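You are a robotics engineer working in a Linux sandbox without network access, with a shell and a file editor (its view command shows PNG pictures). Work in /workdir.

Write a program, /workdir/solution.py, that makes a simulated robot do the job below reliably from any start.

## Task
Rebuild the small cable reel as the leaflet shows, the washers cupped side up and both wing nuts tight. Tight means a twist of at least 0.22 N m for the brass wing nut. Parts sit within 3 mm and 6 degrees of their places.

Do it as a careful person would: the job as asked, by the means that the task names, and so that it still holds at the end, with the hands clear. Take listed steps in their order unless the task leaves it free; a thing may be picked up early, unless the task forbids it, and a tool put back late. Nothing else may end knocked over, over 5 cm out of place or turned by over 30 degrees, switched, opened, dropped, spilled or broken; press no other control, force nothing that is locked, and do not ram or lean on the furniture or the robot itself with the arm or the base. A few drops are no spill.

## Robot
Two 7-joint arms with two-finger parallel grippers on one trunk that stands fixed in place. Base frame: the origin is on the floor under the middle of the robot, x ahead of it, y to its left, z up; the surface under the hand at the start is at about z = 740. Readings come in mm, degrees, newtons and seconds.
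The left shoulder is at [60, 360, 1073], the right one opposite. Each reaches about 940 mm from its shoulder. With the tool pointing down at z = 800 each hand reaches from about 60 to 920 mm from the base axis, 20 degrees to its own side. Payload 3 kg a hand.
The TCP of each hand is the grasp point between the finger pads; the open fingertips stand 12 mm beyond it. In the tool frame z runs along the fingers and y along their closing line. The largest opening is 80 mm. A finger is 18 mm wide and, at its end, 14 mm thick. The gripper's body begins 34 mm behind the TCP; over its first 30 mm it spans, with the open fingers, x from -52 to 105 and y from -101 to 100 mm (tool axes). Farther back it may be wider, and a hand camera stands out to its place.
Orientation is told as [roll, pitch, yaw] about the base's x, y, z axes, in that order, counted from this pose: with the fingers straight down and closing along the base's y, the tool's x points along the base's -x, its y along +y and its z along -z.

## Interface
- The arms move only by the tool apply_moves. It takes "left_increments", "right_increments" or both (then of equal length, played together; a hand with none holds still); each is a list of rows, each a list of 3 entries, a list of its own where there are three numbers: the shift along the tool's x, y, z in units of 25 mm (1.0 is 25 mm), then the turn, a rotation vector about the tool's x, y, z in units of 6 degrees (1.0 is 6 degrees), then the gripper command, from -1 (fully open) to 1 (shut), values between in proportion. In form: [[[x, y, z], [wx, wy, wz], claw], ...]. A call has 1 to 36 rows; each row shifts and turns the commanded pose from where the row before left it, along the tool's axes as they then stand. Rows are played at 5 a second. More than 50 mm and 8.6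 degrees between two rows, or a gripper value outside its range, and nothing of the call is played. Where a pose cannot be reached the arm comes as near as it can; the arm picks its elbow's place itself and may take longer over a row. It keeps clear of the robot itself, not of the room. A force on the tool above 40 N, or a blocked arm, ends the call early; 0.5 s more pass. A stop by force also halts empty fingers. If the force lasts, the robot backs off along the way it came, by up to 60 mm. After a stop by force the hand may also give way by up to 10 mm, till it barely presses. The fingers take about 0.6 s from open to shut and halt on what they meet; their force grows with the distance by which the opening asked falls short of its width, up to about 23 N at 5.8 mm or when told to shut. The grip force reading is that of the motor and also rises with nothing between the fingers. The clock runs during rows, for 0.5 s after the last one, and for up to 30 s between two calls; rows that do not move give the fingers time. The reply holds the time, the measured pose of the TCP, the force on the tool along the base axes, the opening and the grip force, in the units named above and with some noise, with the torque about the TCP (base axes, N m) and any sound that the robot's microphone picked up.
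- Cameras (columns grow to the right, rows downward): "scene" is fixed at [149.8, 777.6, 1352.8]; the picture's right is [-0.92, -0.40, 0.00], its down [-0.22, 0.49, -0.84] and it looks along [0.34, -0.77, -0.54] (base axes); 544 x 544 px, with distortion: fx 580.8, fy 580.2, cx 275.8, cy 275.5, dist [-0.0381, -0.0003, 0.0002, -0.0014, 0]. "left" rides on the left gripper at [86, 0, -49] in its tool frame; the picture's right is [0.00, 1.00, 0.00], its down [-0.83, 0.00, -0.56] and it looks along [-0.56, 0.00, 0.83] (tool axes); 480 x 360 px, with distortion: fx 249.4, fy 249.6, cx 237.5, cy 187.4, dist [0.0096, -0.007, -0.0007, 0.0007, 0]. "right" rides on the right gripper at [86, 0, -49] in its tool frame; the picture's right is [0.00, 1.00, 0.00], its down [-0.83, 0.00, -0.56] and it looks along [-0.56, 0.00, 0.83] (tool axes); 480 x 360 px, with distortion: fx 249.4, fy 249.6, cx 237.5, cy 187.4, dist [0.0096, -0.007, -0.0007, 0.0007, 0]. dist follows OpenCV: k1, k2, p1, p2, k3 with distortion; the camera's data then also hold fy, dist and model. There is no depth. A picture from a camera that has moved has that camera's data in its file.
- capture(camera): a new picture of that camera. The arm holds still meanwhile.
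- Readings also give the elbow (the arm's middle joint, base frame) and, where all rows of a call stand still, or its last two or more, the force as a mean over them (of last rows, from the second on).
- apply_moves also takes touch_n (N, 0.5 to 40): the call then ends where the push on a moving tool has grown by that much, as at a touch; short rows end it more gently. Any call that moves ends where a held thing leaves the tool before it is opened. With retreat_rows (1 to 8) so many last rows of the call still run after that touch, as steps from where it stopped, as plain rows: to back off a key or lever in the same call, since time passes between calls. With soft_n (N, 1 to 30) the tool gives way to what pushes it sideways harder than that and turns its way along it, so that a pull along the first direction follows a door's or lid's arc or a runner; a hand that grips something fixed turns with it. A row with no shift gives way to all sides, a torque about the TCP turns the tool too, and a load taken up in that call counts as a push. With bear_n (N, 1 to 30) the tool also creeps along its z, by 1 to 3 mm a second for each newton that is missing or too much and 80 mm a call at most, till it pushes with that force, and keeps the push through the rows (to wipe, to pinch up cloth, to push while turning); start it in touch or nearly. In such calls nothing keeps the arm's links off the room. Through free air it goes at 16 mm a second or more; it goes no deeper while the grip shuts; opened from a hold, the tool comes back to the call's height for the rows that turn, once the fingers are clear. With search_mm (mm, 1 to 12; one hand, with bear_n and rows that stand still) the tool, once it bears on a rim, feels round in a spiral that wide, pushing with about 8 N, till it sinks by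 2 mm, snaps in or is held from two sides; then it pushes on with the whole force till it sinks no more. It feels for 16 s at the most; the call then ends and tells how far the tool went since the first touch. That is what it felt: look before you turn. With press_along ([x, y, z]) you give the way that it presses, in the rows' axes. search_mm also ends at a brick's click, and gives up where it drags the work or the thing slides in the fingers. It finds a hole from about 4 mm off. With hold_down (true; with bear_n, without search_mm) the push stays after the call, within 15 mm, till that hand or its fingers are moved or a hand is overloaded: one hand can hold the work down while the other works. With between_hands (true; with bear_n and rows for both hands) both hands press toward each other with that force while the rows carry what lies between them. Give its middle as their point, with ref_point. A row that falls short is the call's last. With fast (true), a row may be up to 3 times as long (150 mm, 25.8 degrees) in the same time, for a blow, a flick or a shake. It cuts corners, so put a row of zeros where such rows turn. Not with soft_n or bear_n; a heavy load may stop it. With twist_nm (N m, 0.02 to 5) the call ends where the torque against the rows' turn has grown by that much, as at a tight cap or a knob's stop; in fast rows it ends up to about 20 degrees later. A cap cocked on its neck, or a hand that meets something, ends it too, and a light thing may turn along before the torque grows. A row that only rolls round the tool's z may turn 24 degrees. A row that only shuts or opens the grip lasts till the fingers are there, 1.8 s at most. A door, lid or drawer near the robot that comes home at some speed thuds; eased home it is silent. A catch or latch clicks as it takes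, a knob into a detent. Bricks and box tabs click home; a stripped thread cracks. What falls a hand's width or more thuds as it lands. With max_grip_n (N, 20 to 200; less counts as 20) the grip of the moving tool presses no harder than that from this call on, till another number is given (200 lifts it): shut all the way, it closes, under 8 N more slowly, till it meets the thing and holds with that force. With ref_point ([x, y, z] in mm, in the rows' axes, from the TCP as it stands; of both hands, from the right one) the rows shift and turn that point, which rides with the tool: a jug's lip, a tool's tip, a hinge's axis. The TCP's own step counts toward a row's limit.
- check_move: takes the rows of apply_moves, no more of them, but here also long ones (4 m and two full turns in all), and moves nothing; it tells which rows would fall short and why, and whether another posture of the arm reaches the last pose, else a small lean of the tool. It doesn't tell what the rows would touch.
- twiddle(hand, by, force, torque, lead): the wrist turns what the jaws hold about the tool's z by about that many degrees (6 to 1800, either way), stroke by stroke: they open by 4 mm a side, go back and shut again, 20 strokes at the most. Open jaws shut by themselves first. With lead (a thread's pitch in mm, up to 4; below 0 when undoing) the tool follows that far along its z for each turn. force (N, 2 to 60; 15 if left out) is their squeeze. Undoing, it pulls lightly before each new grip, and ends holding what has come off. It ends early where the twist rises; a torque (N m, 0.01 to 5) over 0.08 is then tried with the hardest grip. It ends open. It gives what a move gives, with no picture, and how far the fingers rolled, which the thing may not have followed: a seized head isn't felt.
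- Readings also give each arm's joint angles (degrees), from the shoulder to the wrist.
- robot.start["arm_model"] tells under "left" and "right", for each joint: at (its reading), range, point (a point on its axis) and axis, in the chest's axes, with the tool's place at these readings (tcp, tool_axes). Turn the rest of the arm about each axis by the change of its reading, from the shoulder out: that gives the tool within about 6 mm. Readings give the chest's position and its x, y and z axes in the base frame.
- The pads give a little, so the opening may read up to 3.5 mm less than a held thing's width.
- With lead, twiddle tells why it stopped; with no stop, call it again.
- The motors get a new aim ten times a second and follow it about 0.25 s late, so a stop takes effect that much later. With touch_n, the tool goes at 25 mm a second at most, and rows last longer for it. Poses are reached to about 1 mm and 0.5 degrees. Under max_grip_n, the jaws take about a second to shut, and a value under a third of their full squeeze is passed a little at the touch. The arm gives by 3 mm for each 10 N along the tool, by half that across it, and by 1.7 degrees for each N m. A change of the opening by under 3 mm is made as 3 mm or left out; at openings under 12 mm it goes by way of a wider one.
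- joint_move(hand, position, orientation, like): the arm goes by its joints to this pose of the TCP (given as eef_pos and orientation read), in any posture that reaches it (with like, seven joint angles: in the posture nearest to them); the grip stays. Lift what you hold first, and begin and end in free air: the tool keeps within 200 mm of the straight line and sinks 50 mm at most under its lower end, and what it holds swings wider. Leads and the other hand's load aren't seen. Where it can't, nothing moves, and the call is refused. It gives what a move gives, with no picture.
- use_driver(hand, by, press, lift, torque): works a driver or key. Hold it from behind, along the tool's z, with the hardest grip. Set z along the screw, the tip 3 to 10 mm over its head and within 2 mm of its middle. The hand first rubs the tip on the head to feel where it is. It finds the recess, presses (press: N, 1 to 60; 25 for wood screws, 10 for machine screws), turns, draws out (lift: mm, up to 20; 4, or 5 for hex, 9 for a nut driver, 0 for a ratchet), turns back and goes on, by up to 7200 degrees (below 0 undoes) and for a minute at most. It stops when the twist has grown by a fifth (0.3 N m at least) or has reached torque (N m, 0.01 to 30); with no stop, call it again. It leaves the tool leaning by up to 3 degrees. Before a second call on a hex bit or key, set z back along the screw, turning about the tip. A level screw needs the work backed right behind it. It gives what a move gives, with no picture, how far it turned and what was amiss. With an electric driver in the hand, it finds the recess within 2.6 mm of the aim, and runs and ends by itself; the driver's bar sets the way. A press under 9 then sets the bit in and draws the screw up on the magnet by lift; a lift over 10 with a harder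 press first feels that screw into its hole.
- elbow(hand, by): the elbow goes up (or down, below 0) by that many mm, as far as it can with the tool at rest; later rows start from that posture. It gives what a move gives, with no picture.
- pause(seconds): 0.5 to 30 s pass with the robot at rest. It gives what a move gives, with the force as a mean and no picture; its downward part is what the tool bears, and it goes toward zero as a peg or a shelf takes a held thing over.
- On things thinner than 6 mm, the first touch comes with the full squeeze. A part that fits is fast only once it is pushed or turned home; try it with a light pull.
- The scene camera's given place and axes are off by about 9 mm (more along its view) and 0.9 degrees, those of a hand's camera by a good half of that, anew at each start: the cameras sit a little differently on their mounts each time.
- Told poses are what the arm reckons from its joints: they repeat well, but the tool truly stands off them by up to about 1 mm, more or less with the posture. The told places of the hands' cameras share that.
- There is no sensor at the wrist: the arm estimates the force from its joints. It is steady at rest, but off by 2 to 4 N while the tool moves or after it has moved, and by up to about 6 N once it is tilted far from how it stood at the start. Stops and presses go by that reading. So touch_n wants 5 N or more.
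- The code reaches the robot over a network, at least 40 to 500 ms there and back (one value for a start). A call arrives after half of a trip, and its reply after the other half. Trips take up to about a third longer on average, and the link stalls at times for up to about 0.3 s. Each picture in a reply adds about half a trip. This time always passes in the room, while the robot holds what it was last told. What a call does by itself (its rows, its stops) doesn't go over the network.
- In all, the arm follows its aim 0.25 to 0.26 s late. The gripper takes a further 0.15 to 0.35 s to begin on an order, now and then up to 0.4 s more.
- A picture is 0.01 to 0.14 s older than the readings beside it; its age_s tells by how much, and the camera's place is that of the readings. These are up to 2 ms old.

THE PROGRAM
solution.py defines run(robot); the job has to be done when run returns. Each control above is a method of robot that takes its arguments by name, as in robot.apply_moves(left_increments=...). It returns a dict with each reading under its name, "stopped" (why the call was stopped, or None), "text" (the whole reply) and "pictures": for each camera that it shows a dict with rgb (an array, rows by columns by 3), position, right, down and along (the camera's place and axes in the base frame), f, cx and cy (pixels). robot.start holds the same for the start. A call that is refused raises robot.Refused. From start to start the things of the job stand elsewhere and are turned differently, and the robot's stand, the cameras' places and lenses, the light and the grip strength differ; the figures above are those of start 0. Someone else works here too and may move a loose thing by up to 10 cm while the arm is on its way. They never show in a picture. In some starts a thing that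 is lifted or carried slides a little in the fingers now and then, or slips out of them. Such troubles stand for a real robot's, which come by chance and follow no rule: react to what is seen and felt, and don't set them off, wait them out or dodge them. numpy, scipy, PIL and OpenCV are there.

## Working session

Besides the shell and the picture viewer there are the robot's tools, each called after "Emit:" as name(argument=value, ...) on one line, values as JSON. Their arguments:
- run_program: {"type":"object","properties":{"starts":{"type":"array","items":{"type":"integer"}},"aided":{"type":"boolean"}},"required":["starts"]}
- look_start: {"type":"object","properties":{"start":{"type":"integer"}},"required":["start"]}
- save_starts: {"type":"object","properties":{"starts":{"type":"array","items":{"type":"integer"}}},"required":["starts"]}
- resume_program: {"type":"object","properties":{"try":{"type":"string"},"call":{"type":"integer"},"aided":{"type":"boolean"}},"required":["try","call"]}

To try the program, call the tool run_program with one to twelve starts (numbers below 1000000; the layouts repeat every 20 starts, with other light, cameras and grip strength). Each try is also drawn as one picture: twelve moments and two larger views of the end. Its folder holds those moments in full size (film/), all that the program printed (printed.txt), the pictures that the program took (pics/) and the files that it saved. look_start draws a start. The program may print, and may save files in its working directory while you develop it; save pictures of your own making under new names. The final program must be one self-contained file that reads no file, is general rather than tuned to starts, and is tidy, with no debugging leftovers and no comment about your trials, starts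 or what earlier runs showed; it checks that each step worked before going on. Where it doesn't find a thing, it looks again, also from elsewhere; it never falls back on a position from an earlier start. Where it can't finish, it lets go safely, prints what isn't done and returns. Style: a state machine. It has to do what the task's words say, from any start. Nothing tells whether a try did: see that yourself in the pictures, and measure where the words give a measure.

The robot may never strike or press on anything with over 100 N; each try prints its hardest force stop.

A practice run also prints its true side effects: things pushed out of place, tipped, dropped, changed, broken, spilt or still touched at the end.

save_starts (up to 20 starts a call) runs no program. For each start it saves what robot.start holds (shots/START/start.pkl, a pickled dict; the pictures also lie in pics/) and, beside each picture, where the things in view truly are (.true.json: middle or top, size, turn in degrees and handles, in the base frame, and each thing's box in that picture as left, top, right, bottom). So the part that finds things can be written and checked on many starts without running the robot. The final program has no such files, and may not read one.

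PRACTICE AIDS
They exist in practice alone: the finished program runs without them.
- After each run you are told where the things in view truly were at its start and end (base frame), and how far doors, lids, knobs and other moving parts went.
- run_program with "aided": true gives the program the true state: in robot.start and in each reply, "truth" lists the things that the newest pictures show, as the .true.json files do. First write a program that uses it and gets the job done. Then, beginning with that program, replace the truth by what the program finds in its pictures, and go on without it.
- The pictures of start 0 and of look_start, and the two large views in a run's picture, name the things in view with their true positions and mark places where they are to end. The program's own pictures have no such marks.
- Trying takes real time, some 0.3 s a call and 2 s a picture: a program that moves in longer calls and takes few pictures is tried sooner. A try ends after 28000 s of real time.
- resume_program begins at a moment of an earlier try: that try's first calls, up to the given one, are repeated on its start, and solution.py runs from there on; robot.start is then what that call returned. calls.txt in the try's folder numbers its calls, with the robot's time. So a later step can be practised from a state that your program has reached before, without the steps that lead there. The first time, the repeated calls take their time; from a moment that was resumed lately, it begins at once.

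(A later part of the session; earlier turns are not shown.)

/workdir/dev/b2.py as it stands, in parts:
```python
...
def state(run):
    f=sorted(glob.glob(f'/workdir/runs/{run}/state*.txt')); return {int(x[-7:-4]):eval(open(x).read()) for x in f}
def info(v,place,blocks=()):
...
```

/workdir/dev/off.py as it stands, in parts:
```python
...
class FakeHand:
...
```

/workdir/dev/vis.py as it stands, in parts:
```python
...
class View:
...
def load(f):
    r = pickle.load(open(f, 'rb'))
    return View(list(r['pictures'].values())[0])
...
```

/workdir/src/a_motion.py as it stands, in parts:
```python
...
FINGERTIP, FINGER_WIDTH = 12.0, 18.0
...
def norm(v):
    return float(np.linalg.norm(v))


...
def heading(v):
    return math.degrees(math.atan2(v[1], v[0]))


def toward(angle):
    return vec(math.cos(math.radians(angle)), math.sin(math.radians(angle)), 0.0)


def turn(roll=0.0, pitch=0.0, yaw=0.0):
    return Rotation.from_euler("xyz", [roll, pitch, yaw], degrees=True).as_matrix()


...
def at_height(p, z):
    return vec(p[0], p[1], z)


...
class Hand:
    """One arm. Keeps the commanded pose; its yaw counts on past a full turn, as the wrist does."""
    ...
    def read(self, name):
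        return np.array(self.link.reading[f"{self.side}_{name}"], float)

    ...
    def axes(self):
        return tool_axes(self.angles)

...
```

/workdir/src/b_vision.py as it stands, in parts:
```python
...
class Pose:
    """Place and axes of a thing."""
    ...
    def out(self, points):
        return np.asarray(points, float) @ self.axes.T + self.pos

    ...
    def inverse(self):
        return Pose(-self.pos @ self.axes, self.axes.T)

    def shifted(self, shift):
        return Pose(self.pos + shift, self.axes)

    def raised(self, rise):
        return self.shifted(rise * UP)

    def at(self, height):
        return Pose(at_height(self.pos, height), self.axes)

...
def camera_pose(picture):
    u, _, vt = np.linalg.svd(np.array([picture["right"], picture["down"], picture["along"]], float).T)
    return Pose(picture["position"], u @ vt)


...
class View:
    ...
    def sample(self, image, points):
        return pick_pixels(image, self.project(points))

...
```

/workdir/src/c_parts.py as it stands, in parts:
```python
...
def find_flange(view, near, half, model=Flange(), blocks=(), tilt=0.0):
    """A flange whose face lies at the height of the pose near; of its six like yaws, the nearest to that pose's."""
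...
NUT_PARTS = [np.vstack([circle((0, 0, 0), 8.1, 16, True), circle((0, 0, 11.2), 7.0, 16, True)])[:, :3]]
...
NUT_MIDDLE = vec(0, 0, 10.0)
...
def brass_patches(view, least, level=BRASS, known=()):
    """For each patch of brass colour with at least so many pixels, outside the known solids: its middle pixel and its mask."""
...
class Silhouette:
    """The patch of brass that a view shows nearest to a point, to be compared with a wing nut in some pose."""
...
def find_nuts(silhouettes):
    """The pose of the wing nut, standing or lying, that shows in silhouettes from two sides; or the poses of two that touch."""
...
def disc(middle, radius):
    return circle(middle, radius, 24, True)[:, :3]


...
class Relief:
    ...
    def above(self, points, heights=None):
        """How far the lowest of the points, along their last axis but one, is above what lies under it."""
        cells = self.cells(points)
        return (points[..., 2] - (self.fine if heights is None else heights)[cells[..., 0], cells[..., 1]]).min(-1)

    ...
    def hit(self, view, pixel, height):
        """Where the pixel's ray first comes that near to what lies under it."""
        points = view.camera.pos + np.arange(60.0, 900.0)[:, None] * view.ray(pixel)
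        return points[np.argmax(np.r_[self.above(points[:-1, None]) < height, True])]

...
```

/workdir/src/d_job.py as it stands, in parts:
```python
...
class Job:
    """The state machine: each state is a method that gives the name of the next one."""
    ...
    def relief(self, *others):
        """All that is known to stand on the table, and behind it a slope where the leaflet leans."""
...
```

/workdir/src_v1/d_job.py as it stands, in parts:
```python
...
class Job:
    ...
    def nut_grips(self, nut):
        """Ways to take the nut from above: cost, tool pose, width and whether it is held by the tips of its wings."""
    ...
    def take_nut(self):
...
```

View /workdir/m.png

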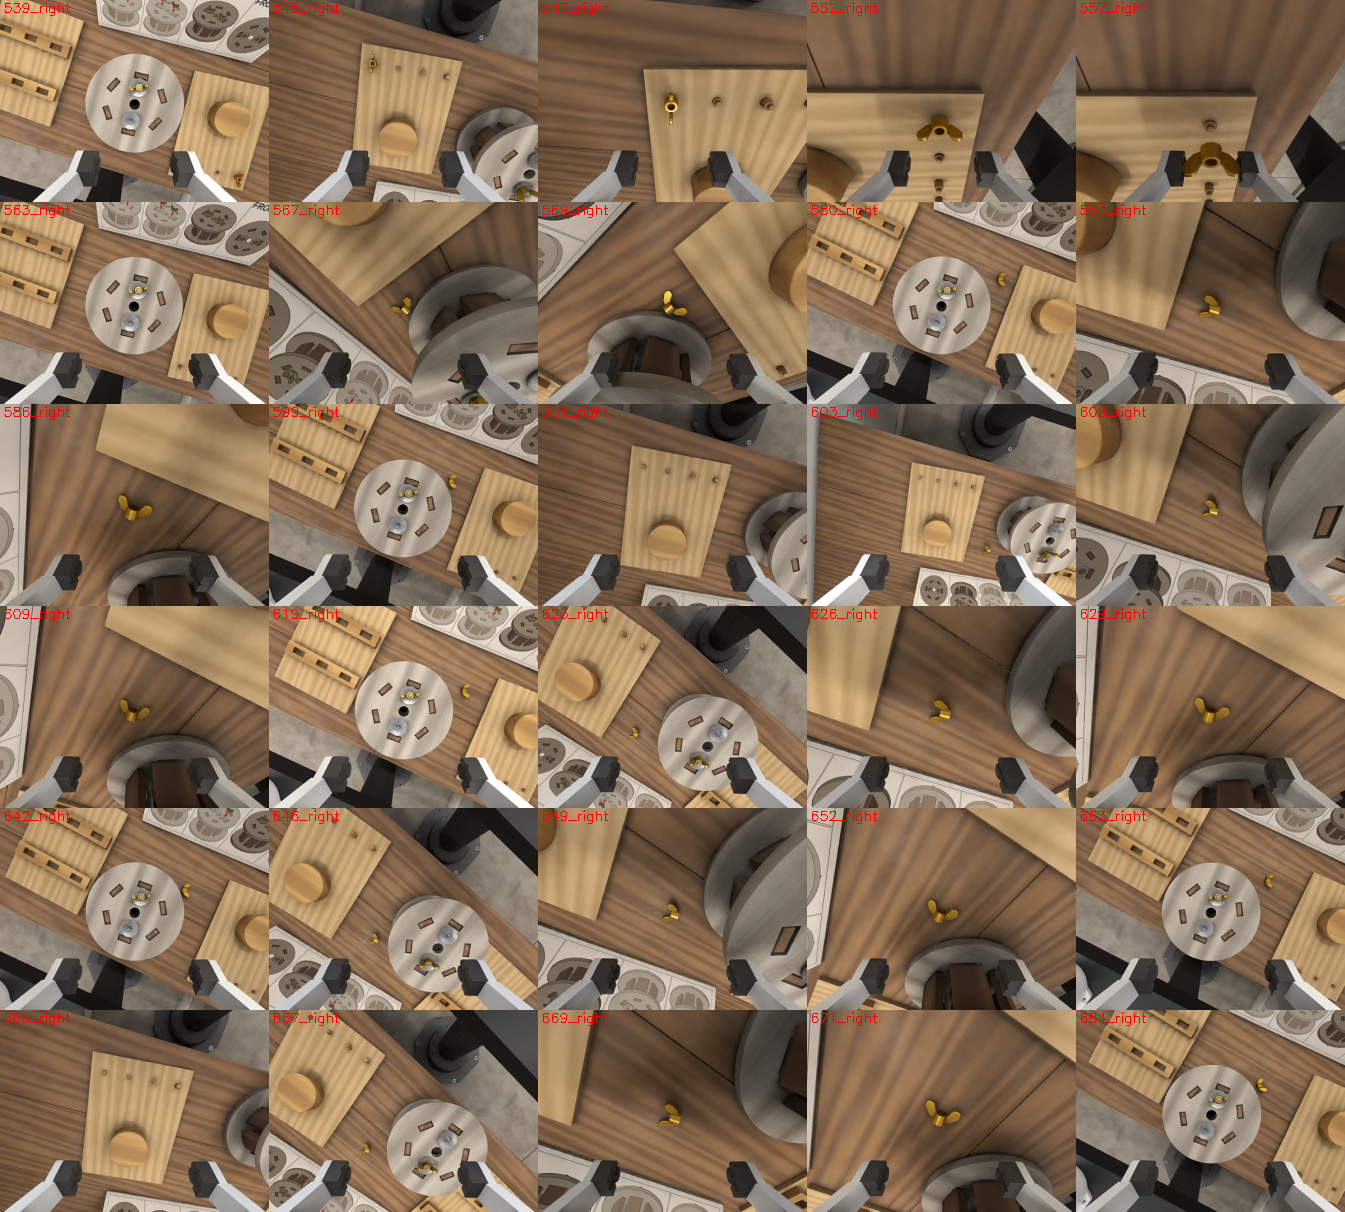

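```bash
cd /workdir; grep -n "^class \|^def " src/b_vision.py src/c_parts.py src/c_parts2.py | cut -c1-150; sed -n '/^class View/,/^class [A-UW-Z]/p' src/b_vision.py | head -80; sed -n '/^class Relief/,$p' src/c_parts2.py | head -120
```

```text
src/b_vision.py:5:class Pose:
src/b_vision.py:54:def camera_pose(picture):
src/b_vision.py:59:def block(pose, low, high):
src/b_vision.py:64:class View:
src/b_vision.py:153:def crossing(sightings):
src/b_vision.py:159:def pick_pixels(image, pixels):
src/b_vision.py:163:def segment(a, b, bright, spacing=3.0, margin=1.5):
src/b_vision.py:172:def circle(middle, radius, count, bright_outside):
src/b_vision.py:178:def rectangle(pose, half_x, half_y, bright_outside, spacing=3.0):
src/b_vision.py:185:def placed(outline, pose):
src/b_vision.py:189:def find_edges(view, image, outline, reach, either_way=False):
src/b_vision.py:212:class Model:
src/b_vision.py:223:def fit(model, views, pose, freedom, reaches=(6, 3, 2, 1.5), blocks=(), camera_freedom=None):
src/b_vision.py:265:def best_fit(model, views, guesses, *arguments):
src/b_vision.py:269:def match(values, valid, inner, outer):
src/b_vision.py:281:def peaks(score, count, radius):
src/b_vision.py:292:def cell_grid(half, cell):
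src/c_parts.py:23:def slot_pose(flange, number):
src/c_parts.py:28:def bolt_pose(flange, number):
src/c_parts.py:32:def bolt_blocks(base):
src/c_parts.py:36:def stave_blocks(stave):
src/c_parts.py:41:class Flange(Model):
src/c_parts.py:61:def slot_contrast(view, pose):
src/c_parts.py:68:def find_flange(view, near, half, model=Flange(), blocks=(), tilt=0.0):
src/c_parts.py:84:def agree(views, flange):
src/c_parts.py:94:def bolt_contrast(views, flange):
src/c_parts.py:106:def along_bolts(views, flange):
src/c_parts.py:111:def along_holes(views, flange):
src/c_parts.py:118:class Board(Model):
src/c_parts.py:125:def find_board(view, middle, half):
src/c_parts.py:147:def bare_until(view, start):
src/c_parts.py:154:def stand_likeness(view, tray, last_seen):
src/c_parts.py:161:def rack_poses(board):
src/c_parts.py:165:class Stave(Model):
src/c_parts.py:190:class OpenReel(Flange):
src/c_parts.py:201:class Drum(Model):
src/c_parts.py:219:def is_taken(view, place, blocks=()):
src/c_parts.py:227:def is_covered(view, place, blocks):
src/c_parts.py:233:class Washer(Model):
src/c_parts.py:246:def is_hollow_up(view, washer):
src/c_parts.py:258:def find_washers(view, middle, half, blocks=()):
src/c_parts.py:284:def brass_patches(view, least, level=BRASS, known=()):
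src/c_parts.py:296:def has_nut(view, tip):
src/c_parts.py:302:class Silhouette:
src/c_parts.py:342:def nut_parts(*nuts):
src/c_parts.py:346:def nut_misfit(silhouettes, *nuts):
src/c_parts.py:350:def fit_nut(silhouettes, nut, freedom, rounds=10):
src/c_parts.py:368:def likely_nuts(silhouettes, middles, count):
src/c_parts.py:374:def find_nuts(silhouettes):
src/c_parts.py:399:def lattice(xs, ys, zs):
src/c_parts.py:403:def slab(pose, half_x, half_y, height=0.0):
src/c_parts.py:407:def disc(middle, radius):
src/c_parts.py:418:class Relief:
src/c_parts2.py:14:class LooseStave(Model):
src/c_parts2.py:41:class EdgeMap:
src/c_parts2.py:70:def resting_guesses(views, relief, middle, half, postures, blocks):
src/c_parts2.py:93:def best_guesses(views, trials):
src/c_parts2.py:102:def leaning_guesses(views, slot):
src/c_parts2.py:109:def nearby_guesses(views, stave):
src/c_parts2.py:116:def fit_loose_staves(views, guesses, blocks):
class View:
    """A picture of a hand's camera, and how the room maps into it."""

    def __init__(self, picture, hand):
        self.hand = hand
        self.rgb = cv2.GaussianBlur(np.asarray(picture["rgb"], np.float32), (0, 0), 0.6)
        self.log = np.log(self.rgb + 6.0) - hand.colour_cast
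        self.tool = Pose(hand.true_pos, camera_pose(picture).axes @ hand.mount.axes.T)
        self.told = self.tool @ hand.mount
        self.focal = vec(picture["f"], picture.get("fy", picture["f"]))
        self.centre = vec(picture["cx"], picture["cy"])
        self.dist = np.array(picture.get("dist", np.zeros(5)), float)
        self.fingers = []
        for sign in (1, -1):
            for x, near, far, z0, z1 in ((10.5, -1.5, 15.5, -13.5, 13.5), (12.5, 0.0, 29.0, -60.0, -9.0)):
                y0, y1 = sorted((sign * (hand.gap / 2 + near), sign * (hand.gap / 2 + far)))
                self.fingers.append(block(self.tool, (-x, y0, z0), (x, y1, z1)))

    @property
    def camera(self):
        return self.told.nudged(self.hand.camera_fix)

    def project(self, points, camera=None):
        q = (camera or self.camera).into(points)
        depth = np.maximum(q[..., 2], 1e-3)
        x, y = np.clip(q[..., 0] / depth, -2, 2), np.clip(q[..., 1] / depth, -2, 2)
        k1, k2, p1, p2, k3 = self.dist
        r = np.minimum(x * x + y * y, 2.0)
        radial = 1 + r * (k1 + r * (k2 + r * k3))
        return np.stack([x * radial + 2 * p1 * x * y + p2 * (r + 2 * x * x),
                         y * radial + p1 * (r + 2 * y * y) + 2 * p2 * x * y], -1) * self.focal + self.centre

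    def ray(self, pixel):
        lens = np.array([[self.focal[0], 0, self.centre[0]], [0, self.focal[1], self.centre[1]], [0, 0, 1]])
        flat = cv2.undistortPoints(np.asarray(pixel, float).reshape(1, 1, 2), lens, self.dist).ravel()
        return self.camera.axes @ np.r_[flat, 1.0] / math.hypot(norm(flat), 1.0)

    def on_level(self, pixel, z):
        eye, ray = self.camera.pos, self.ray(pixel)
        return eye + ray * (z - eye[2]) / min(ray[2], -1e-3)

    def sees(self, points, blocks=()):
        """Which of the points are in the picture and behind neither a finger nor one of the blocks."""
        camera = self.camera
        pixels = self.project(points, camera)
        rows, columns = self.rgb.shape[:2]
        seen = np.all((pixels > 4) & (pixels < (columns - 5, rows - 5)), -1) & (camera.into(points)[..., 2] > 10)
        for pose, low, high in (*self.fingers, *blocks):
            eye = pose.into(camera.pos)
            ray = pose.into(points) - eye
            ray = np.where(np.abs(ray) < 1e-6, 1e-6, ray)
            a, b = (low - eye) / ray, (high - eye) / ray
            enter, leave = np.minimum(a, b).max(-1), np.maximum(a, b).min(-1)
            seen &= ~((enter < leave) & (enter < 1.0) & (leave > 0.0))
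        return seen

    def sample(self, image, points):
        return pick_pixels(image, self.project(points))

    def plan(self, image, middle, half, cell):
        """The image as seen from straight above at the height of middle: values, where they hold, and their places."""
        ticks = np.arange(-half, half + cell / 2, cell)
        x, y = np.meshgrid(middle[0] + ticks, middle[1] + ticks, indexing="ij")
        points = np.stack([x, y, np.full_like(x, middle[2])], -1)
        return self.sample(image, points), self.sees(points), points

    @property
    def blue(self):
        return self.log[..., 2]

    @property
    def brassiness(self):
        return self.log[..., 1] - self.log[..., 2]

    @property
    def greyness(self):
        return self.log[..., 2] - self.log[..., 0]

    @property
    def yellowness(self):
```

```bash
cd /workdir; cat dev/hooks.py dev/main.py dev/slip.py; ls dev; ls runs/063_start113 | grep state | tr '\n' ' '; ls shots | tr '\n' ' '
```

```text
import pickle as _pk
_log = open('log.txt', 'w')
def dbg(*a):
    print(*[round(float(x), 2) if isinstance(x, float) else x for x in a], file=_log, flush=True)
np.set_printoptions(precision=2, suppress=True, linewidth=200)
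_call = Link.call
_n = [0]
def _logged(self, name, **a):
    r = _call(self, name, **a)
    _n[0] += 1
    if name == 'capture':
        pic = dict(r['pictures'][a['camera']])
        rd = {k: v for k, v in self.reading.items() if k not in ('pictures', 'arm_model', 'text')}
        h = getattr(_job[0], a['camera'], None) if _job else None
        _pk.dump({'pic': pic, 'reading': rd, 'side': a['camera'], 'fix': h and h.camera_fix, 'cast': h and h.colour_cast, 'mount': h and (h.mount.pos, h.mount.axes)}, open(f'v{_n[0]:03d}.pkl', 'wb'))
        dbg(f'   #{_n[0]} capture {a["camera"]}')
        _watch(r)
    elif name != 'check_move':
        for s in ('left', 'right'):
            if f'{s}_increments' in a or a.get('hand') == s or name == 'pause':
                g = lambda k: self.reading[f'{s}_{k}']
                opt = {k: (np.round(v, 1).tolist() if isinstance(v, list) else v) for k, v in a.items() if 'increments' not in k}
                dbg(f'   #{_n[0]} t{self.reading["clock"]} {name[:5]} {s[0]} n{len(a.get(s + "_increments", []))} p{g("eef_pos")} o{g("orientation")} F{g("ft_force")} T{g("torque")} g{g("finger_gap")}/{g("grasp_force")} j{[round(x) for x in g("joint angles")]} e{[round(x) for x in g("elbow")]}'.replace(', ', ','), opt or '')
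        for l in r['text'].split('\n'):
            if not l.startswith(('left_', 'right_', 'clock', 'chest', 'left joints allow', 'right joints allow', 'truth', 'head pan', 'stops so far')): dbg('      >>', l[:400])
    return r
Link.call = _logged
_job = []
_known = []
def _watch(r):
    for t in r.get('truth') or []:
        c = np.array(t['centre']); same = [k for k in _known if k[0] == t['name'] and norm(k[1] - c) < 6]
        if same: same[0][1] = c
        else:
            _known.append([t['name'], c])
            if _n[0] > 0 and (c[2] < 815 or 'leaf' in t['name']): dbg('   NEW', _n[0], t['name'], c, t['yaw'], t['tilt'])
def truth(link, name):
    return [t for t in link.reading['truth'] if name in t['name']]
def _flat(x):
    if isinstance(x, Pose): return ('POSE', x.pos.tolist(), x.axes.tolist())
    if isinstance(x, np.ndarray): return ('ARR', x.tolist())
    if isinstance(x, (list, tuple)): return [_flat(y) for y in x]
    if isinstance(x, dict): return {k: _flat(y) for k, y in x.items()}
    if isinstance(x, (np.floating, np.integer, np.bool_)): return x.item()
    return x
def _unflat(x):
    if isinstance(x, tuple) and x[0] == 'POSE': return Pose(x[1], x[2])
    if isinstance(x, tuple) and x[0] == 'ARR': return np.array(x[1])
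    if isinstance(x, list): return [_unflat(y) for y in x]
    if isinstance(x, dict): return {k: _unflat(y) for k, y in x.items()}
    return x
def _note(job, state):
    dbg('STATE', state, 'after call', _n[0])
    d = {k: v for k, v in job.__dict__.items() if k not in ('link', 'left', 'right', 'pair')}
    hs = {s: {k: v for k, v in getattr(job, s).__dict__.items() if k != 'link'} for s in ('left', 'right')}
    open(f'state{_n[0]:03d}.txt', 'w').write(repr(_flat({'state': state, 'job': d, 'hands': hs, 'n': _n[0]})))
def _make(robot, saved):
    if not saved:
        _watch(robot.start); job = Job(robot); _job.append(job); return job, None
    saved = _unflat(saved)
    robot.start['pictures'] = {s: dict(position=[0, 0, 0], right=[1, 0, 0], down=[0, 1, 0], along=[0, 0, 1]) for s in ('left', 'right')}
    job = Job(robot); job.__dict__.update(saved['job'])
    for s in ('left', 'right'): getattr(job, s).__dict__.update(saved['hands'][s])
    _n[0] = saved['n']; _job.append(job)
    return job, saved['state']

def run(robot):
    import traceback
    job, state = _make(robot, SAVED)
    state, troubles = START_AT or state or "find_top", 0
    best, steps, failures = 0, 0, Counter()
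    while state and state != STOP_AT and steps < MOST_STEPS_WITHOUT_PROGRESS and troubles <= MAX_TROUBLES:
        _note(job, state)
        job.left.swerve = job.right.swerve = SWERVES[failures[state] % len(SWERVES)]
        try:
            following = getattr(job, state)(); failures[state] = 0; state = following
        except SETBACKS as t:
            if not isinstance(t, Trouble): dbg(traceback.format_exc()); print('BUG', repr(t))
            dbg('TROUBLE', state, t); print('TROUBLE', state, _n[0], str(t)[:80])
            troubles += 1; failures[state] += 1
            state = next(check for check, states in AFTER_TROUBLE.items() if state in states)
        best, steps = max(best, job.progress), 0 if job.progress > best else steps + 1
    _note(job, state); print('END', state)
    if state and state != STOP_AT: job.left.look(); job.right.look(); job.give_up()
    if state is None: job.right.look_at(job.reel.pos, 200, 0, 40); job.rest(job.right)
START_AT = None
MAX_TROUBLES = 6
_inner = Link.call
_inj = dict(rng=None, left=2, state=None, fresh=False)
INJECT = INJECT_STATES
_note0 = _note
def _note(job, state):
    _inj['state'], _inj['fresh'] = state, True
    _note0(job, state)
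def _slipping(self, name, **a):
    if _inj['rng'] is None:
        _inj['rng'] = np.random.default_rng(int(abs(np.asarray(self.reading['pictures']['left']['rgb'], float).sum())) if 'rgb' in self.reading['pictures']['left'] else 1)
    job, rng = _job[0] if _job else None, _inj['rng']
    key = next((k for k in a if k.endswith('increments')), None)
    if name == 'apply_moves' and job and job.held and _inj['state'] in INJECT and _inj['fresh'] and len(a[key]) > 8 and _inj['left']:
        _inj['fresh'] = False
        if rng.random() < INJECT[_inj['state']]:
            _inj['left'] -= 1
            rows = a[key]; k = int(rng.integers(3, min(11, len(rows) - 3)))
            claw = 1 - (job.width + 8) / 40
            _inner(self, name, **{key: rows[:k] + [[r[0], r[1], claw] for r in rows[k:k + 4]]})
            r = dict(_inner(self, name, **{key: [[[0, 0, 0], [0, 0, 0], 1.0]]}))
            r['stopped'] = self.stopped = 'injected slip'
            return r
    return _inner(self, name, **a)
Link.call = _slipping
MAX_TROUBLES = 9
at.py
b1.py
b2.py
b3.py
base.py
build.sh
c1.py
c2.py
c3.py
c4.py
crop.py
drop.py
e1.py
e2.py
e3.py
e4.py
ed.py
el.py
final.sh
fk.py
fw.py
g1.py
hooks.py
jt.py
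k.py
leans.py
lg.sh
ls.py
ls1.py
main.py
mont.py
n1.py
nb.py
off.py
p1.py
r1.py
r2.py
s1.py
s2.py
s3.py
slip.py
st.py
t1.py
t2.py
t3.py
t4.py
t5.py
tl.sh
topv.py
touch.py
tp.py
tv.py
tw.py
unused.py
vis.py
vm.py
w1.py
w2.py
x.py
state000.txt state009.txt state018.txt state020.txt state026.txt state036.txt state042.txt state052.txt state058.txt state068.txt state074.txt state084.txt state090.txt state094.txt state104.txt state110.txt state120.txt state125.txt state134.txt state147.txt state149.txt state156.txt state165.txt state167.txt state174.txt state177.txt state182.txt state184.txt state189.txt state194.txt state196.txt state203.txt state259.txt state263.txt state264.txt state268.txt state276.txt state281.txt state283.txt state290.txt state299.txt state301.txt state311.txt state314.txt state319.txt state329.txt state344.txt 0 1 10 11 12 13 14 15 16 17 18 19 2 3 4 5 6 7 8 9 
```

```bash
cd /workdir; sed -n 395,500p src/c_parts.py; sed -n 1,22p src/c_parts.py; sed -n 145,153p src/c_parts.py;  sed -n 276,398p src/c_parts.py; cat dev/off.py
```

```text
# ---------------------------------------------------------------- room for the hand

def lattice(xs, ys, zs):
    return np.array(list(itertools.product(xs, ys, zs)), float)


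def slab(pose, half_x, half_y, height=0.0):
    return pose.out(lattice((-half_x, half_x), (-half_y, half_y), (height,)))


def disc(middle, radius):
    return circle(middle, radius, 24, True)[:, :3]


HAND_BODY = np.vstack([lattice(np.linspace(-30, 30, 7), np.linspace(-100, 100, 21), (-34, -64, -94)),
                       lattice(np.linspace(-50, 105, 16), (-24, -12, 0, 12, 24), (-34, -64)),
                       disc((0, 0, -125), 55.0), disc((0, 0, -165), 55.0), disc((0, 0, -WRIST_BEHIND), WRIST_RADIUS)])
FINGER = np.vstack([lattice(np.linspace(-9, 9, 7), np.linspace(0, 14, 6), (FINGERTIP, 1.0)),
                    lattice(np.linspace(-12, 12, 7), (0, 7, 14, 21, 28), (-10, -22))])


class Relief:
    """How high the things on the table stand, on a grid of one millimetre."""
    CORNER, SIZE = vec(100, -750), (1000, 1500)

    def __init__(self, solids):
        self.fine = np.full(self.SIZE, TABLE, np.float32)
        for points in sorted(solids, key=lambda points: points[:, 2].max()):
            cv2.fillConvexPoly(self.fine, cv2.convexHull(self.cells(points)[:, ::-1].copy()), float(points[:, 2].max()))
        self.coarse = cv2.dilate(self.fine, cv2.getStructuringElement(cv2.MORPH_ELLIPSE, (17, 17)))

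    def cells(self, points):
        return np.clip(np.round(points[..., :2] - self.CORNER), 0, np.subtract(self.SIZE, 1)).astype(np.int32)

    def above(self, points, heights=None):
        """How far the lowest of the points, along their last axis but one, is above what lies under it."""
        cells = self.cells(points)
        return (points[..., 2] - (self.fine if heights is None else heights)[cells[..., 0], cells[..., 1]]).min(-1)

    def bears(self, points):
        """Whether a thing with these points is about as high as if it lay on something, or on a peg."""
        return -5.0 < np.median(self.above(points[:, None])) < 21.0

    def hit(self, view, pixel, height):
        """Where the pixel's ray first comes that near to what lies under it."""
        points = view.camera.pos + np.arange(60.0, 900.0)[:, None] * view.ray(pixel)
        return points[np.argmax(np.r_[self.above(points[:-1, None]) < height, True])]

    def hidden(self, tool, points):
        """How many of the points that lie in the open are behind something, for the camera of the tool in this pose."""
        points = points[self.above(points[:, None]) > 0][:, None]
        return int((self.above(points + np.linspace(0.0, 0.9, 60)[:, None] * (tool.out(CAMERA_PLACE) - points)) < 0).sum())

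    def freedom(self, points, way):
        """How freely a thing with these points slides that way: 0 if nothing hinders it, else below that."""
        return sum(min(0.0, self.above(points + part * way)) for part in (0.2, 0.4, 0.7, 1.0))

    def room(self, tool, *gaps):
        """How far the hand could sink from this pose, with its fingers that far apart."""
        fingers = np.vstack([(FINGER + (0, gap / 2, 0)) * (1, side, 1) for gap in gaps for side in (-1, 1)])
        return float(min(self.above(tool.out(fingers)), self.above(tool.out(HAND_BODY), self.coarse) - 4.0))


# ---------------------------------------------------------------- the parts (mm)

TABLE, NEAR_EDGE = 740.0, 280.0
BOARD_HEIGHT = 9.0
FLANGE_RADIUS, FLANGE_THICKNESS = 100.0, 12.0
SLOT_CIRCLE, BOLT_OFFSET = 58.0, 34.0
BASE_HEIGHT = 17.0
STAND_HEIGHT = 44.0
BOLT_LENGTH = 109.0
STAVE_BODY, STAVE_WIDTH, STAVE_THICKNESS = 80.0, 46.0, 12.0
TENON_LENGTH, TENON_WIDTH = 11.0, 28.0
WASHER_RADIUS = 18.0
RACK_HEIGHT = 12.0
RACK_PLACES = [(x, y) for x in (-60.0, 60.0) for y in (-68.0, 0.0, 68.0)]
PEGS = [((-112, 82, 15), 7.0), ((-112, 30, 15), 7.0), ((-112, -27, 8), 5.0), ((-112, -80, 8), 5.0)]
STAND_PLACE, STAND_RADIUS = 45.0, 42.5

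LYING_FLAT = (15, 15, 0, 0, 0, 10)




def bare_until(view, start):
    """How far along x the table is seen to be bare, from a line across it through start."""
    greyness, valid, points = view.plan(view.greyness, start + (300, 0, 0), 300.0, 5.0)
    bare = ((greyness < -0.16) & valid).sum(1) > np.maximum(0.88 * valid.sum(1), 45)
    return points[np.argmin(np.r_[bare[:-1], False]), 0, 0]


NUT_MIDDLE = vec(0, 0, 10.0)
NUT_SPAN, WING_TIP_HEIGHT = 38.6, 16.0
NUT_POSTURES = [turn(yaw=yaw) for yaw in range(0, 180, 15)]
NUT_POSTURES += [turn(tilt, 0, yaw) @ turn(yaw=roll) for yaw in range(0, 360, 15) for tilt, roll in ((35, 0), (90, -25), (90, 0), (90, 25), (120, 0))]
NUT_FREEDOM = (9, 9, 9, 30, 30, 30)
BRASS, PALE_BRASS = 0.53, 0.27


def brass_patches(view, least, level=BRASS, known=()):
    """For each patch of brass colour with at least so many pixels, outside the known solids: its middle pixel and its mask."""
    brassiness = view.brassiness
    mask = (brassiness > level) & (view.log[..., 0] > view.log[..., 1]) & (view.rgb[..., 1] > 25)
    mask = cv2.morphologyEx(mask.astype(np.uint8), cv2.MORPH_CLOSE, np.ones((5, 5)))
    for points in known:
        cv2.fillConvexPoly(mask, cv2.convexHull(np.round(view.project(points)).astype(np.int32)), 0)
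    count, labels, stats, middles = cv2.connectedComponentsWithStats(mask)
    patches = [(middles[k], labels == k) for k in range(1, count) if stats[k, cv2.CC_STAT_AREA] >= least]
    return [(middle, mask) for middle, mask in patches if np.percentile(brassiness[mask], 90) > level + 0.15]


def has_nut(view, tip):
    """Whether brass shows round the tip of a bolt."""
    rings = np.vstack([disc(tip - 4 * UP, radius) for radius in (5, 7, 9, 11, 13)])
    return np.percentile(view.sample(view.brassiness, rings), 88) > PALE_BRASS


class Silhouette:
    """The patch of brass that a view shows nearest to a point, to be compared with a wing nut in some pose."""

    def __init__(self, view, point, within, level=BRASS, known=()):
        self.view = view
        scale = view.focal[0] / norm(point - view.camera.pos)
        expected = view.project(point)
        patches = [patch for patch in brass_patches(view, 60 * scale ** 2, level, known) if norm(patch[0] - expected) < within * scale]
        if not patches:
            raise Trouble("the wing nut is not where it was")
        self.middle, mask = min(patches, key=lambda patch: norm(patch[0] - expected))
        self.size = 2 * round(max(30 * scale, 5 * scale + np.abs(np.argwhere(mask) - self.middle[::-1]).max()))
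        self.corner = np.round(self.middle).astype(int) - self.size // 2
        near = cv2.dilate(mask.astype(np.uint8), np.ones((5, 5)))
        self.brass = self.window(np.clip(0.5 + (view.brassiness - level) / 0.28, 0, 1) * near)
        self.valid = self.window(np.ones(mask.shape))

    def window(self, image):
        shift = np.float32([[1, 0, -self.corner[0]], [0, 1, -self.corner[1]]])
        return cv2.warpAffine(image.astype(np.float32), shift, (self.size, self.size))

    def drawing(self, parts):
        fine = 3
        drawing = np.zeros((fine * self.size, fine * self.size), np.uint8)
        for points in parts:
            pixels = (self.view.project(points) - self.corner + 0.5) * fine - 0.5
            cv2.fillConvexPoly(drawing, cv2.convexHull(np.round(16 * pixels).astype(np.int32)), 255, cv2.LINE_AA, 4)
        drawing = cv2.resize(drawing, (self.size, self.size), interpolation=cv2.INTER_AREA).astype(np.float32) / 255
        return cv2.GaussianBlur(drawing, (0, 0), 1.0)

    def without(self, parts):
        """A copy that leaves out what things with these corners cover."""
        rest = copy(self)
        rest.valid = self.valid * (1 - self.drawing(parts))
        return rest

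    def difference(self, *nuts):
        return ((self.drawing(nut_parts(*nuts)) - self.brass) * self.valid).ravel()


def nut_parts(*nuts):
    return [nut.out(part) for nut in nuts for part in NUT_PARTS]


def nut_misfit(silhouettes, *nuts):
    return sum((s.difference(*nuts) ** 2).sum() for s in silhouettes) / sum(s.brass.sum() for s in silhouettes)


def fit_nut(silhouettes, nut, freedom, rounds=10):
    """Moves the nut about its middle till it covers the silhouettes; gives its pose and the share of them that is missed."""
    spread = np.array(freedom, float)
    middle, step = nut @ Pose(NUT_MIDDLE), np.zeros(6)

    def posed(values):
        return middle.nudged(values) @ Pose(-NUT_MIDDLE)

    def misses(values):
        return np.concatenate([s.difference(posed(values)) for s in silhouettes])

    probes = np.diag([0.3, 0.3, 0.3, 1.5, 1.5, 1.5])
    for _ in range(rounds):
        slopes = np.stack([(misses(step + probe) - misses(step - probe)) / (2 * probe.sum()) for probe in probes], 1)
        step -= np.linalg.solve(slopes.T @ slopes + np.diag(2.0 / spread ** 2), slopes.T @ misses(step) + 2.0 * step / spread ** 2)
    return posed(step), nut_misfit(silhouettes, posed(step))


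def likely_nuts(silhouettes, middles, count):
    """So many poses, near these middles, in which a wing nut covers the silhouettes well; the best first."""
    guesses = sorted((Pose(middle, axes) @ Pose(-NUT_MIDDLE) for middle in middles for axes in NUT_POSTURES), key=partial(nut_misfit, silhouettes))
    return sorted((fit_nut(silhouettes, guess, NUT_FREEDOM)[0] for guess in guesses[:count]), key=partial(nut_misfit, silhouettes))


def find_nuts(silhouettes):
    """The pose of the wing nut, standing or lying, that shows in silhouettes from two sides; or the poses of two that touch."""
    middle = crossing([(s.view, s.middle) for s in silhouettes])
    nuts = likely_nuts(silhouettes, [middle], 3)[:1]

    def besides(nut):
        return [s.without(nut_parts(nut)) for s in silhouettes]

    def pair_with(first):
        second = likely_nuts(besides(first), [2 * middle - first.out(NUT_MIDDLE)], 2)[0]
        for _ in range(3):
            first, second = second, fit_nut(besides(second), first, NUT_FREEDOM)[0]
        return [first, second]

    if nut_misfit(silhouettes, *nuts) > 0.2:
        middles = [middle + radius * toward(angle) for radius in (10.0, 17.0) for angle in range(0, 360, 30)]
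        nuts = min(map(pair_with, likely_nuts(silhouettes, middles, 6)), key=lambda pair: nut_misfit(silhouettes, *pair))
    dbg("  nut found", [(nut.out(NUT_MIDDLE), round(nut.tilt), round(nut.yaw)) for nut in nuts], nut_misfit(silhouettes, *nuts))
    if nut_misfit(silhouettes, *nuts) > 0.2 or any(norm(a.out(NUT_MIDDLE) - b.out(NUT_MIDDLE)) < 8.0 for a, b in itertools.combinations(nuts, 2)):
        raise Trouble("the brass thing does not look like a wing nut")
    return nuts


# ---------------------------------------------------------------- room for the hand

import glob, pickle, json, re, sys, time, os
dbg = lambda *a: None
exec(compile(''.join(open(_f).read() for _f in sorted(glob.glob('/workdir/src/*.py'))), 'src', 'exec'))
np.set_printoptions(precision=2, suppress=True, linewidth=200)
class FakeHand:
    def __init__(s, run, side):
        s.side = side; s.camera_fix = np.zeros(6); s.gap = 80; s.colour_cast = np.zeros(3, np.float32)
        s.mount = Pose(CAMERA_PLACE, np.array([[0, 1, 0], [-.827, 0, -.562], [-.562, 0, .827]]).T)
        s.mount.axes = camera_pose(dict(position=[0,0,0], right=s.mount.axes[:,0], down=s.mount.axes[:,1], along=s.mount.axes[:,2])).axes
        s.mount.pos = vec(85.5, 0, -48.6)
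_hands = {}
def lv(run, n):
    d = pickle.load(open(f'/workdir/runs/{run}/v{n:03d}.pkl', 'rb'))
    h = _hands.setdefault((run, d['side']), FakeHand(run, d['side'])); h.gap = d['reading'][d['side'] + '_finger_gap']
    if d.get('fix') is not None: h.camera_fix = d['fix'].copy(); h.mount = Pose(*d['mount'])
    if d.get("cast") is not None: h.colour_cast = d["cast"]
    h.true_pos = np.array(d['reading'][d['side'] + '_eef_pos'])
    v = View(d['pic'], h); v.reading = d['reading']; v.raw = d['pic']['rgb']; return v
def tr(start, name):
    return [t for t in json.load(open(f'/workdir/shots/{start % 20}/pics/000_scene.true.json'))['things'] if name in t['name']]
def draw(v, items, sc=2.0, crop=None):
    im = cv2.resize(v.raw[..., ::-1], None, fx=sc, fy=sc, interpolation=cv2.INTER_CUBIC)
    allq = []
    for model, pose, col in items:
        P = pose.out(model.outline(pose.into(v.camera.pos))[:, :3]) if hasattr(model, 'outline') else pose.out(model)
        for q in v.project(P[v.sees(P)]):
            allq.append(q); cv2.circle(im, tuple(int(round(x)) for x in ((q + .5) * sc - .5) * 16), 12, col, -1, cv2.LINE_AA, 4)
    if crop and allq:
        c = (np.mean(allq, 0) * sc).astype(int); im = cv2.copyMakeBorder(im, crop, crop, crop, crop, 0)[c[1]:c[1] + 2 * crop, c[0]:c[0] + 2 * crop]
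    return np.ascontiguousarray(im[::-1, ::-1])
def mont(ims, cols, out='/workdir/m.png'):
    h = max(i.shape[0] for i in ims); w = max(i.shape[1] for i in ims)
    ims = [cv2.copyMakeBorder(i, 0, h - i.shape[0], 0, w - i.shape[1], 0) for i in ims]
    while len(ims) % cols: ims.append(ims[0] * 0)
    cv2.imwrite(out, np.vstack([np.hstack(ims[i:i + cols]) for i in range(0, len(ims), cols)]))
RED, GRN = (0, 0, 255), (0, 255, 0)
```

```bash
cd /workdir; cat > dev/q1.py <<'EOF'
exec(open('/workdir/dev/off.py').read())
import ast
def _unflat(x):
    if isinstance(x, tuple) and x[0] == 'POSE': return Pose(x[1], x[2])
    if isinstance(x, tuple) and x[0] == 'ARR': return np.array(x[1])
    if isinstance(x, list): return [_unflat(y) for y in x]
    if isinstance(x, dict): return {k: _unflat(y) for k, y in x.items()}
    return x
def load_job(path):
    s = _unflat(ast.literal_eval(open(path).read()))
    job = Job.__new__(Job); job.__dict__.update(s['job']); job.pair = None
    for side in ('left', 'right'):
        h = Hand.__new__(Hand); h.__dict__.update(s['hands'][side]); setattr(job, side, h)
    return job
def pv(run, n, h):
    p = json.load(open(f'/workdir/runs/{run}/pics/{n}_right.json')); p['rgb'] = cv2.imread(f'/workdir/runs/{run}/pics/{n}_right.png')[..., ::-1]
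    h.true_pos = (camera_pose(p) @ h.mount.inverse()).pos
    return View(p, h)
if __name__ == '__main__':
    job = load_job('/workdir/runs/063_start113/state344.txt')
    print(job.base.pos, job.leaflet_foot, job.tray.pos, job.stand_top)
    job.nuts_on = job.nuts_tight = [0]
    h = FakeHand('', 'right'); R = '067_start213'
    for top, a, b in ((563, 567, 569), (580, 584, 586), (599, 606, 609), (619, 626, 629), (642, 649, 652), (663, 669, 671), (684, 690, 693), (703, 710, 714), (727, 731, 734)):
        v = pv(R, top, h)
        f = find_flange(v, job.reel, 260.0); job.base = f.at(job.base.pos[2])
        grey = np.array([np.median([v.sample(v.log[..., c], disc(f.pos, 82.0))]) for c in range(3)], np.float32); h.colour_cast = h.colour_cast + grey - grey.mean()
        vs = [pv(R, a, h), pv(R, b, h)]
        try:
            p = [job.relief().hit(vs[0], px, 8.0) for px, _ in brass_patches(vs[0], 40)]
            p = min(p, key=lambda q: q[2])
            nut = find_nuts([Silhouette(x, p, 30.0) for x in vs])[0]
        except Exception as e:
            print(top, 'fail', e); continue
        m = nut.out(NUT_MIDDLE); m0 = m.copy(); nut = nut.raised(748 - m[2])
        job.beside = []
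        g = list(job.nut_grips(nut))
        print(top, 'reel', job.base.pos, 'nut', m0, round(nut.tilt), 'bore', round(heading(nut.axes[:, 2])), 'dist', round(norm((m - job.base.pos)[:2])), 'dir', round(heading(m - job.base.pos)), 'grips', len(g), min([x[0] for x in g], default=None))
EOF
python3 dev/q1.py
```

```text
[541.66  44.78 756.79] 721.7289486991 [ 533.69 -239.28  749.  ] [ 578.51 -235.25  784.  ]
563 reel [545.97   8.49 756.79] nut [614.07 -80.79 746.23] 88 bore -79 dist 112 dir -53 grips 0 None
580 reel [490.58  40.23 756.79] nut [614.37 -79.59 746.56] 88 bore -77 dist 172 dir -44 grips 0 None
599 reel [490.44  39.82 756.79] nut [603.76 -52.71 745.69] 90 bore -73 dist 146 dir -39 grips 0 None
619 reel [491.03  74.12 756.79] nut [604.16 -52.53 746.41] 88 bore -73 dist 170 dir -48 grips 0 None
642 reel [491.09  74.3  756.79] nut [596.52 -24.23 745.11] 90 bore -75 dist 144 dir -43 grips 0 None
663 reel [456.2   73.33 756.79] nut [596.87 -24.07 746.6 ] 88 bore -73 dist 171 dir -35 grips 0 None
684 reel [456.14  73.69 756.79] nut [578.99  -7.12 745.7 ] 90 bore -44 dist 147 dir -33 grips 0 None
703 reel [423.03  64.81 756.79] nut [579.34  -6.83 746.12] 91 bore -45 dist 172 dir -25 grips 0 None
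727 reel [422.75  64.89 756.79] nut [559.35  14.65 745.78] 91 bore -45 dist 146 dir -20 grips 0 None
```

```bash
cd /workdir; cp -r src src_v3; cat > dev/q2.py <<'EOF'
__name__ = 'lib'
exec(open('/workdir/dev/q1.py').read())
from multiprocessing import Pool
def states():
    out = {}
    for d in sorted(glob.glob('/workdir/runs/04[4-8]_start*') + glob.glob('/workdir/runs/060_start*')):
        for p in sorted(glob.glob(d + '/state*.txt')):
            if open(p).read(40).startswith("{'state': 'set_nut'"):
                out[int(d.split('start')[1]) % 20] = p; break
    return out
def trial(a):
    lay, path, seed = a
    rng = np.random.default_rng(seed)
    job = load_job(path); job.beside = []; job.nuts_on = job.nuts_tight = [0]; job.held = None
    if job.leaflet_foot is None: job.leaflet_foot = job.base.pos[0] + 175
    hand = job.right
    while True:
        ang = rng.uniform(-150, -30) if rng.random() < 0.7 else rng.uniform(0, 360)
        p = job.base.pos + rng.uniform(112, 200) * toward(ang)
        rel = job.relief()
        hs = -rel.above(at_height(p, 0)[None, None] + np.vstack([disc((0, 0, 0), 11.0), [[0, 0, 0]]])[:, None])
        if np.ptp(hs) < 1 and hs[0] < 750 and p[0] > 295: break
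    axes = turn(90, 0, rng.uniform(0, 360)) @ turn(yaw=rng.choice([-25, 25]) * 0 + rng.uniform(-6, 6)) if rng.random() < 0.75 else turn(yaw=rng.uniform(0, 360))
    def placed_nut(p):
        nut = Pose(p, axes) @ Pose(-NUT_MIDDLE)
        return nut.raised(-job.relief().above(nut.out(np.vstack(NUT_PARTS))))
    nut = placed_nut(p); p0 = p.copy(); log = ''
    rec = []
    job.go_over = lambda *a: None
    for k in ('open_to', 'steer', 'go', 'set_gap'): setattr(hand, k, lambda *a, **kw: None)
    hand.feel = lambda pose, *a: rec.append(pose) or True
    def slide(way, following=None):
        rec.append(('slide', way)); job.base = job.base.shifted(way)
    job.slide_reel = slide
    job.close_views = lambda place: []
    job.silhouettes = lambda *a: []
    class Got(Exception): pass
    def got(*a): raise Got
    job.sight_nut_again = got
    for step in range(9):
        globals()['find_nuts'] = lambda s: [nut]
        job.place = nut.pos; job.beside = []; rec.clear()
        try: job.take_nut()
        except Got: return lay, seed, True, log, round(ang), round(norm((p0 - job.home)[:2])), round(norm((job.base.pos - job.home)[:2]))
        if isinstance(rec[0], tuple): log += 'S'
        else:
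            top = nut.out(np.vstack(NUT_PARTS))[:, 2].max(); way = rec[1].pos - rec[0].pos
            if top + FINGERTIP - rec[0].pos[2] > 2.0:
                log += 'p'; nut = placed_nut(nut.out(NUT_MIDDLE) + 0.87 * way)
            else: log += '-'
    return lay, seed, False, log, round(ang), round(norm((p0 - job.home)[:2])), round(norm((job.base.pos - job.home)[:2]))
st = states(); print(sorted(st))
jobs = [(l, p, 1000 * l + k) for l, p in sorted(st.items()) for k in range(int(sys.argv[1]))]
cv2.setNumThreads(1)
import multiprocessing as mp
def _w(q, js):
    for j in js: q.put(trial(j))
q = mp.Queue(); N = os.cpu_count()
ps = [mp.Process(target=_w, args=(q, jobs[i::N])) for i in range(N)]
[p.start() for p in ps]; res = [q.get(timeout=500) for _ in jobs]
print('ok', sum(r[2] for r in res), 'of', len(res), Counter(r[3] for r in res if r[2]).most_common(12), 'stray', np.percentile([r[6] for r in res if r[2]], (50, 90, 100)))
for r in sorted(res):
    if not r[2]: print(r)
EOF
nproc; time OMP_NUM_THREADS=1 python3 dev/q2.py 8 2>&1 | tail -70
```

```text
2
[0, 1, 2, 3, 4, 5, 6, 7, 8, 9, 10, 11, 12, 13, 14, 15, 16, 17, 18, 19]
Process Process-2:
Traceback (most recent call last):
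  File "/workdir/dev/q2.py", line 57, in _w
    for j in js: q.put(trial(j))
                       ~~~~~^^^
  File "/workdir/dev/q2.py", line 43, in trial
    try: job.take_nut()
         ~~~~~~~~~~~~^^
  File "src", line 2292, in take_nut
  File "src", line 2056, in way_from
  File "src", line 2053, in cost
  File "src", line 2044, in pushing_pose
  File "src", line 2044, in <lambda>
  File "src", line 198, in strain
  File "src", line 192, in angles_for
  File "src", line 160, in easy_yaw
AttributeError: 'Hand' object has no attribute 'handedness'
Process Process-1:
Traceback (most recent call last):
  File "/workdir/dev/q2.py", line 57, in _w
    for j in js: q.put(trial(j))
                       ~~~~~^^^
  File "/workdir/dev/q2.py", line 43, in trial
    try: job.take_nut()
         ~~~~~~~~~~~~^^
  File "src", line 2292, in take_nut
  File "src", line 2056, in way_from
  File "src", line 2053, in cost
  File "src", line 2044, in pushing_pose
  File "src", line 2044, in <lambda>
  File "src", line 198, in strain
  File "src", line 192, in angles_for
  File "src", line 160, in easy_yaw
AttributeError: 'Hand' object has no attribute 'handedness'
Traceback (most recent call last):
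  File "/workdir/dev/q2.py", line 60, in <module>
    [p.start() for p in ps]; res = [q.get(timeout=500) for _ in jobs]
                                    ~~~~~^^^^^^^^^^^^^
_queue.Empty
real	8m21.458s
user	0m0.922s
sys	0m0.191s
```

```bash
cd /workdir; python3 - <<'EOF'
s=open('dev/q1.py').read()
s=s.replace("h.__dict__.update(s['hands'][side]);","h.__dict__.update(s['hands'][side], handedness=1.0 if side == 'left' else -1.0, swerve=0.0);").replace("job.pair = None","job.pair = None; job.__dict__.setdefault('leaflet_foot', None); job.__dict__.setdefault('home', job.base.pos)")
open('dev/q1.py','w').write(s)
s=open('dev/q2.py').read().replace("timeout=500","timeout=90")
open('dev/q2.py','w').write(s)
EOF
time OMP_NUM_THREADS=1 python3 dev/q2.py 6 2>&1 | tail -60
```

```text
[0, 1, 2, 3, 4, 5, 6, 7, 8, 9, 10, 11, 12, 13, 14, 15, 16, 17, 18, 19]
ok 92 of 120 [('S', 45), ('', 39), ('pS', 3), ('SpSpS', 2), ('Sp', 1), ('pSpSpS', 1), ('p', 1)] stray [ 22.5  65.  107. ]
(0, 1, False, 'SpSpSpSSS', -36, 124, 84)
(1, 1001, False, 'SpSpSpSSS', -148, 128, 109)
(1, 1005, False, 'S--------', -38, 137, 35)
(2, 2002, False, '---------', 346, 170, 2)
(2, 2003, False, 'pSpSpSpSS', -44, 169, 98)
(2, 2005, False, '---------', 6, 165, 2)
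(3, 3001, False, '---------', 24, 172, 2)
(4, 4005, False, '---------', 109, 169, 1)
(7, 7000, False, '---------', -51, 192, 1)
(7, 7005, False, 'S--------', -43, 153, 21)
(9, 9001, False, 'SpSpSpSpS', -52, 127, 98)
(9, 9003, False, '---------', 79, 179, 2)
(9, 9004, False, 'S--------', 26, 132, 48)
(10, 10001, False, 'SpSSSpSSS', 227, 168, 74)
(11, 11003, False, '---------', 66, 192, 1)
(11, 11004, False, '---------', 46, 196, 1)
(13, 13001, False, 'S--------', -38, 155, 20)
(13, 13003, False, 'S--------', 358, 158, 20)
(13, 13005, False, 'pSpSpSpSp', -61, 172, 98)
(14, 14005, False, '---------', -42, 185, 0)
(17, 17000, False, 'SpSpSpSpS', -88, 143, 136)
(17, 17001, False, 'S--------', -37, 136, 36)
(17, 17002, False, 'SpSpSpSpS', 61, 150, 130)
(17, 17003, False, 'pSpSpSpSS', -114, 170, 95)
(17, 17004, False, '---------', 23, 187, 2)
(18, 18002, False, 'SpSpSpSSS', -146, 124, 96)
(18, 18003, False, '---------', -46, 199, 1)
(18, 18004, False, 'S--------', 28, 149, 34)
real	1m27.283s
user	2m20.801s
sys	0m2.092s
```

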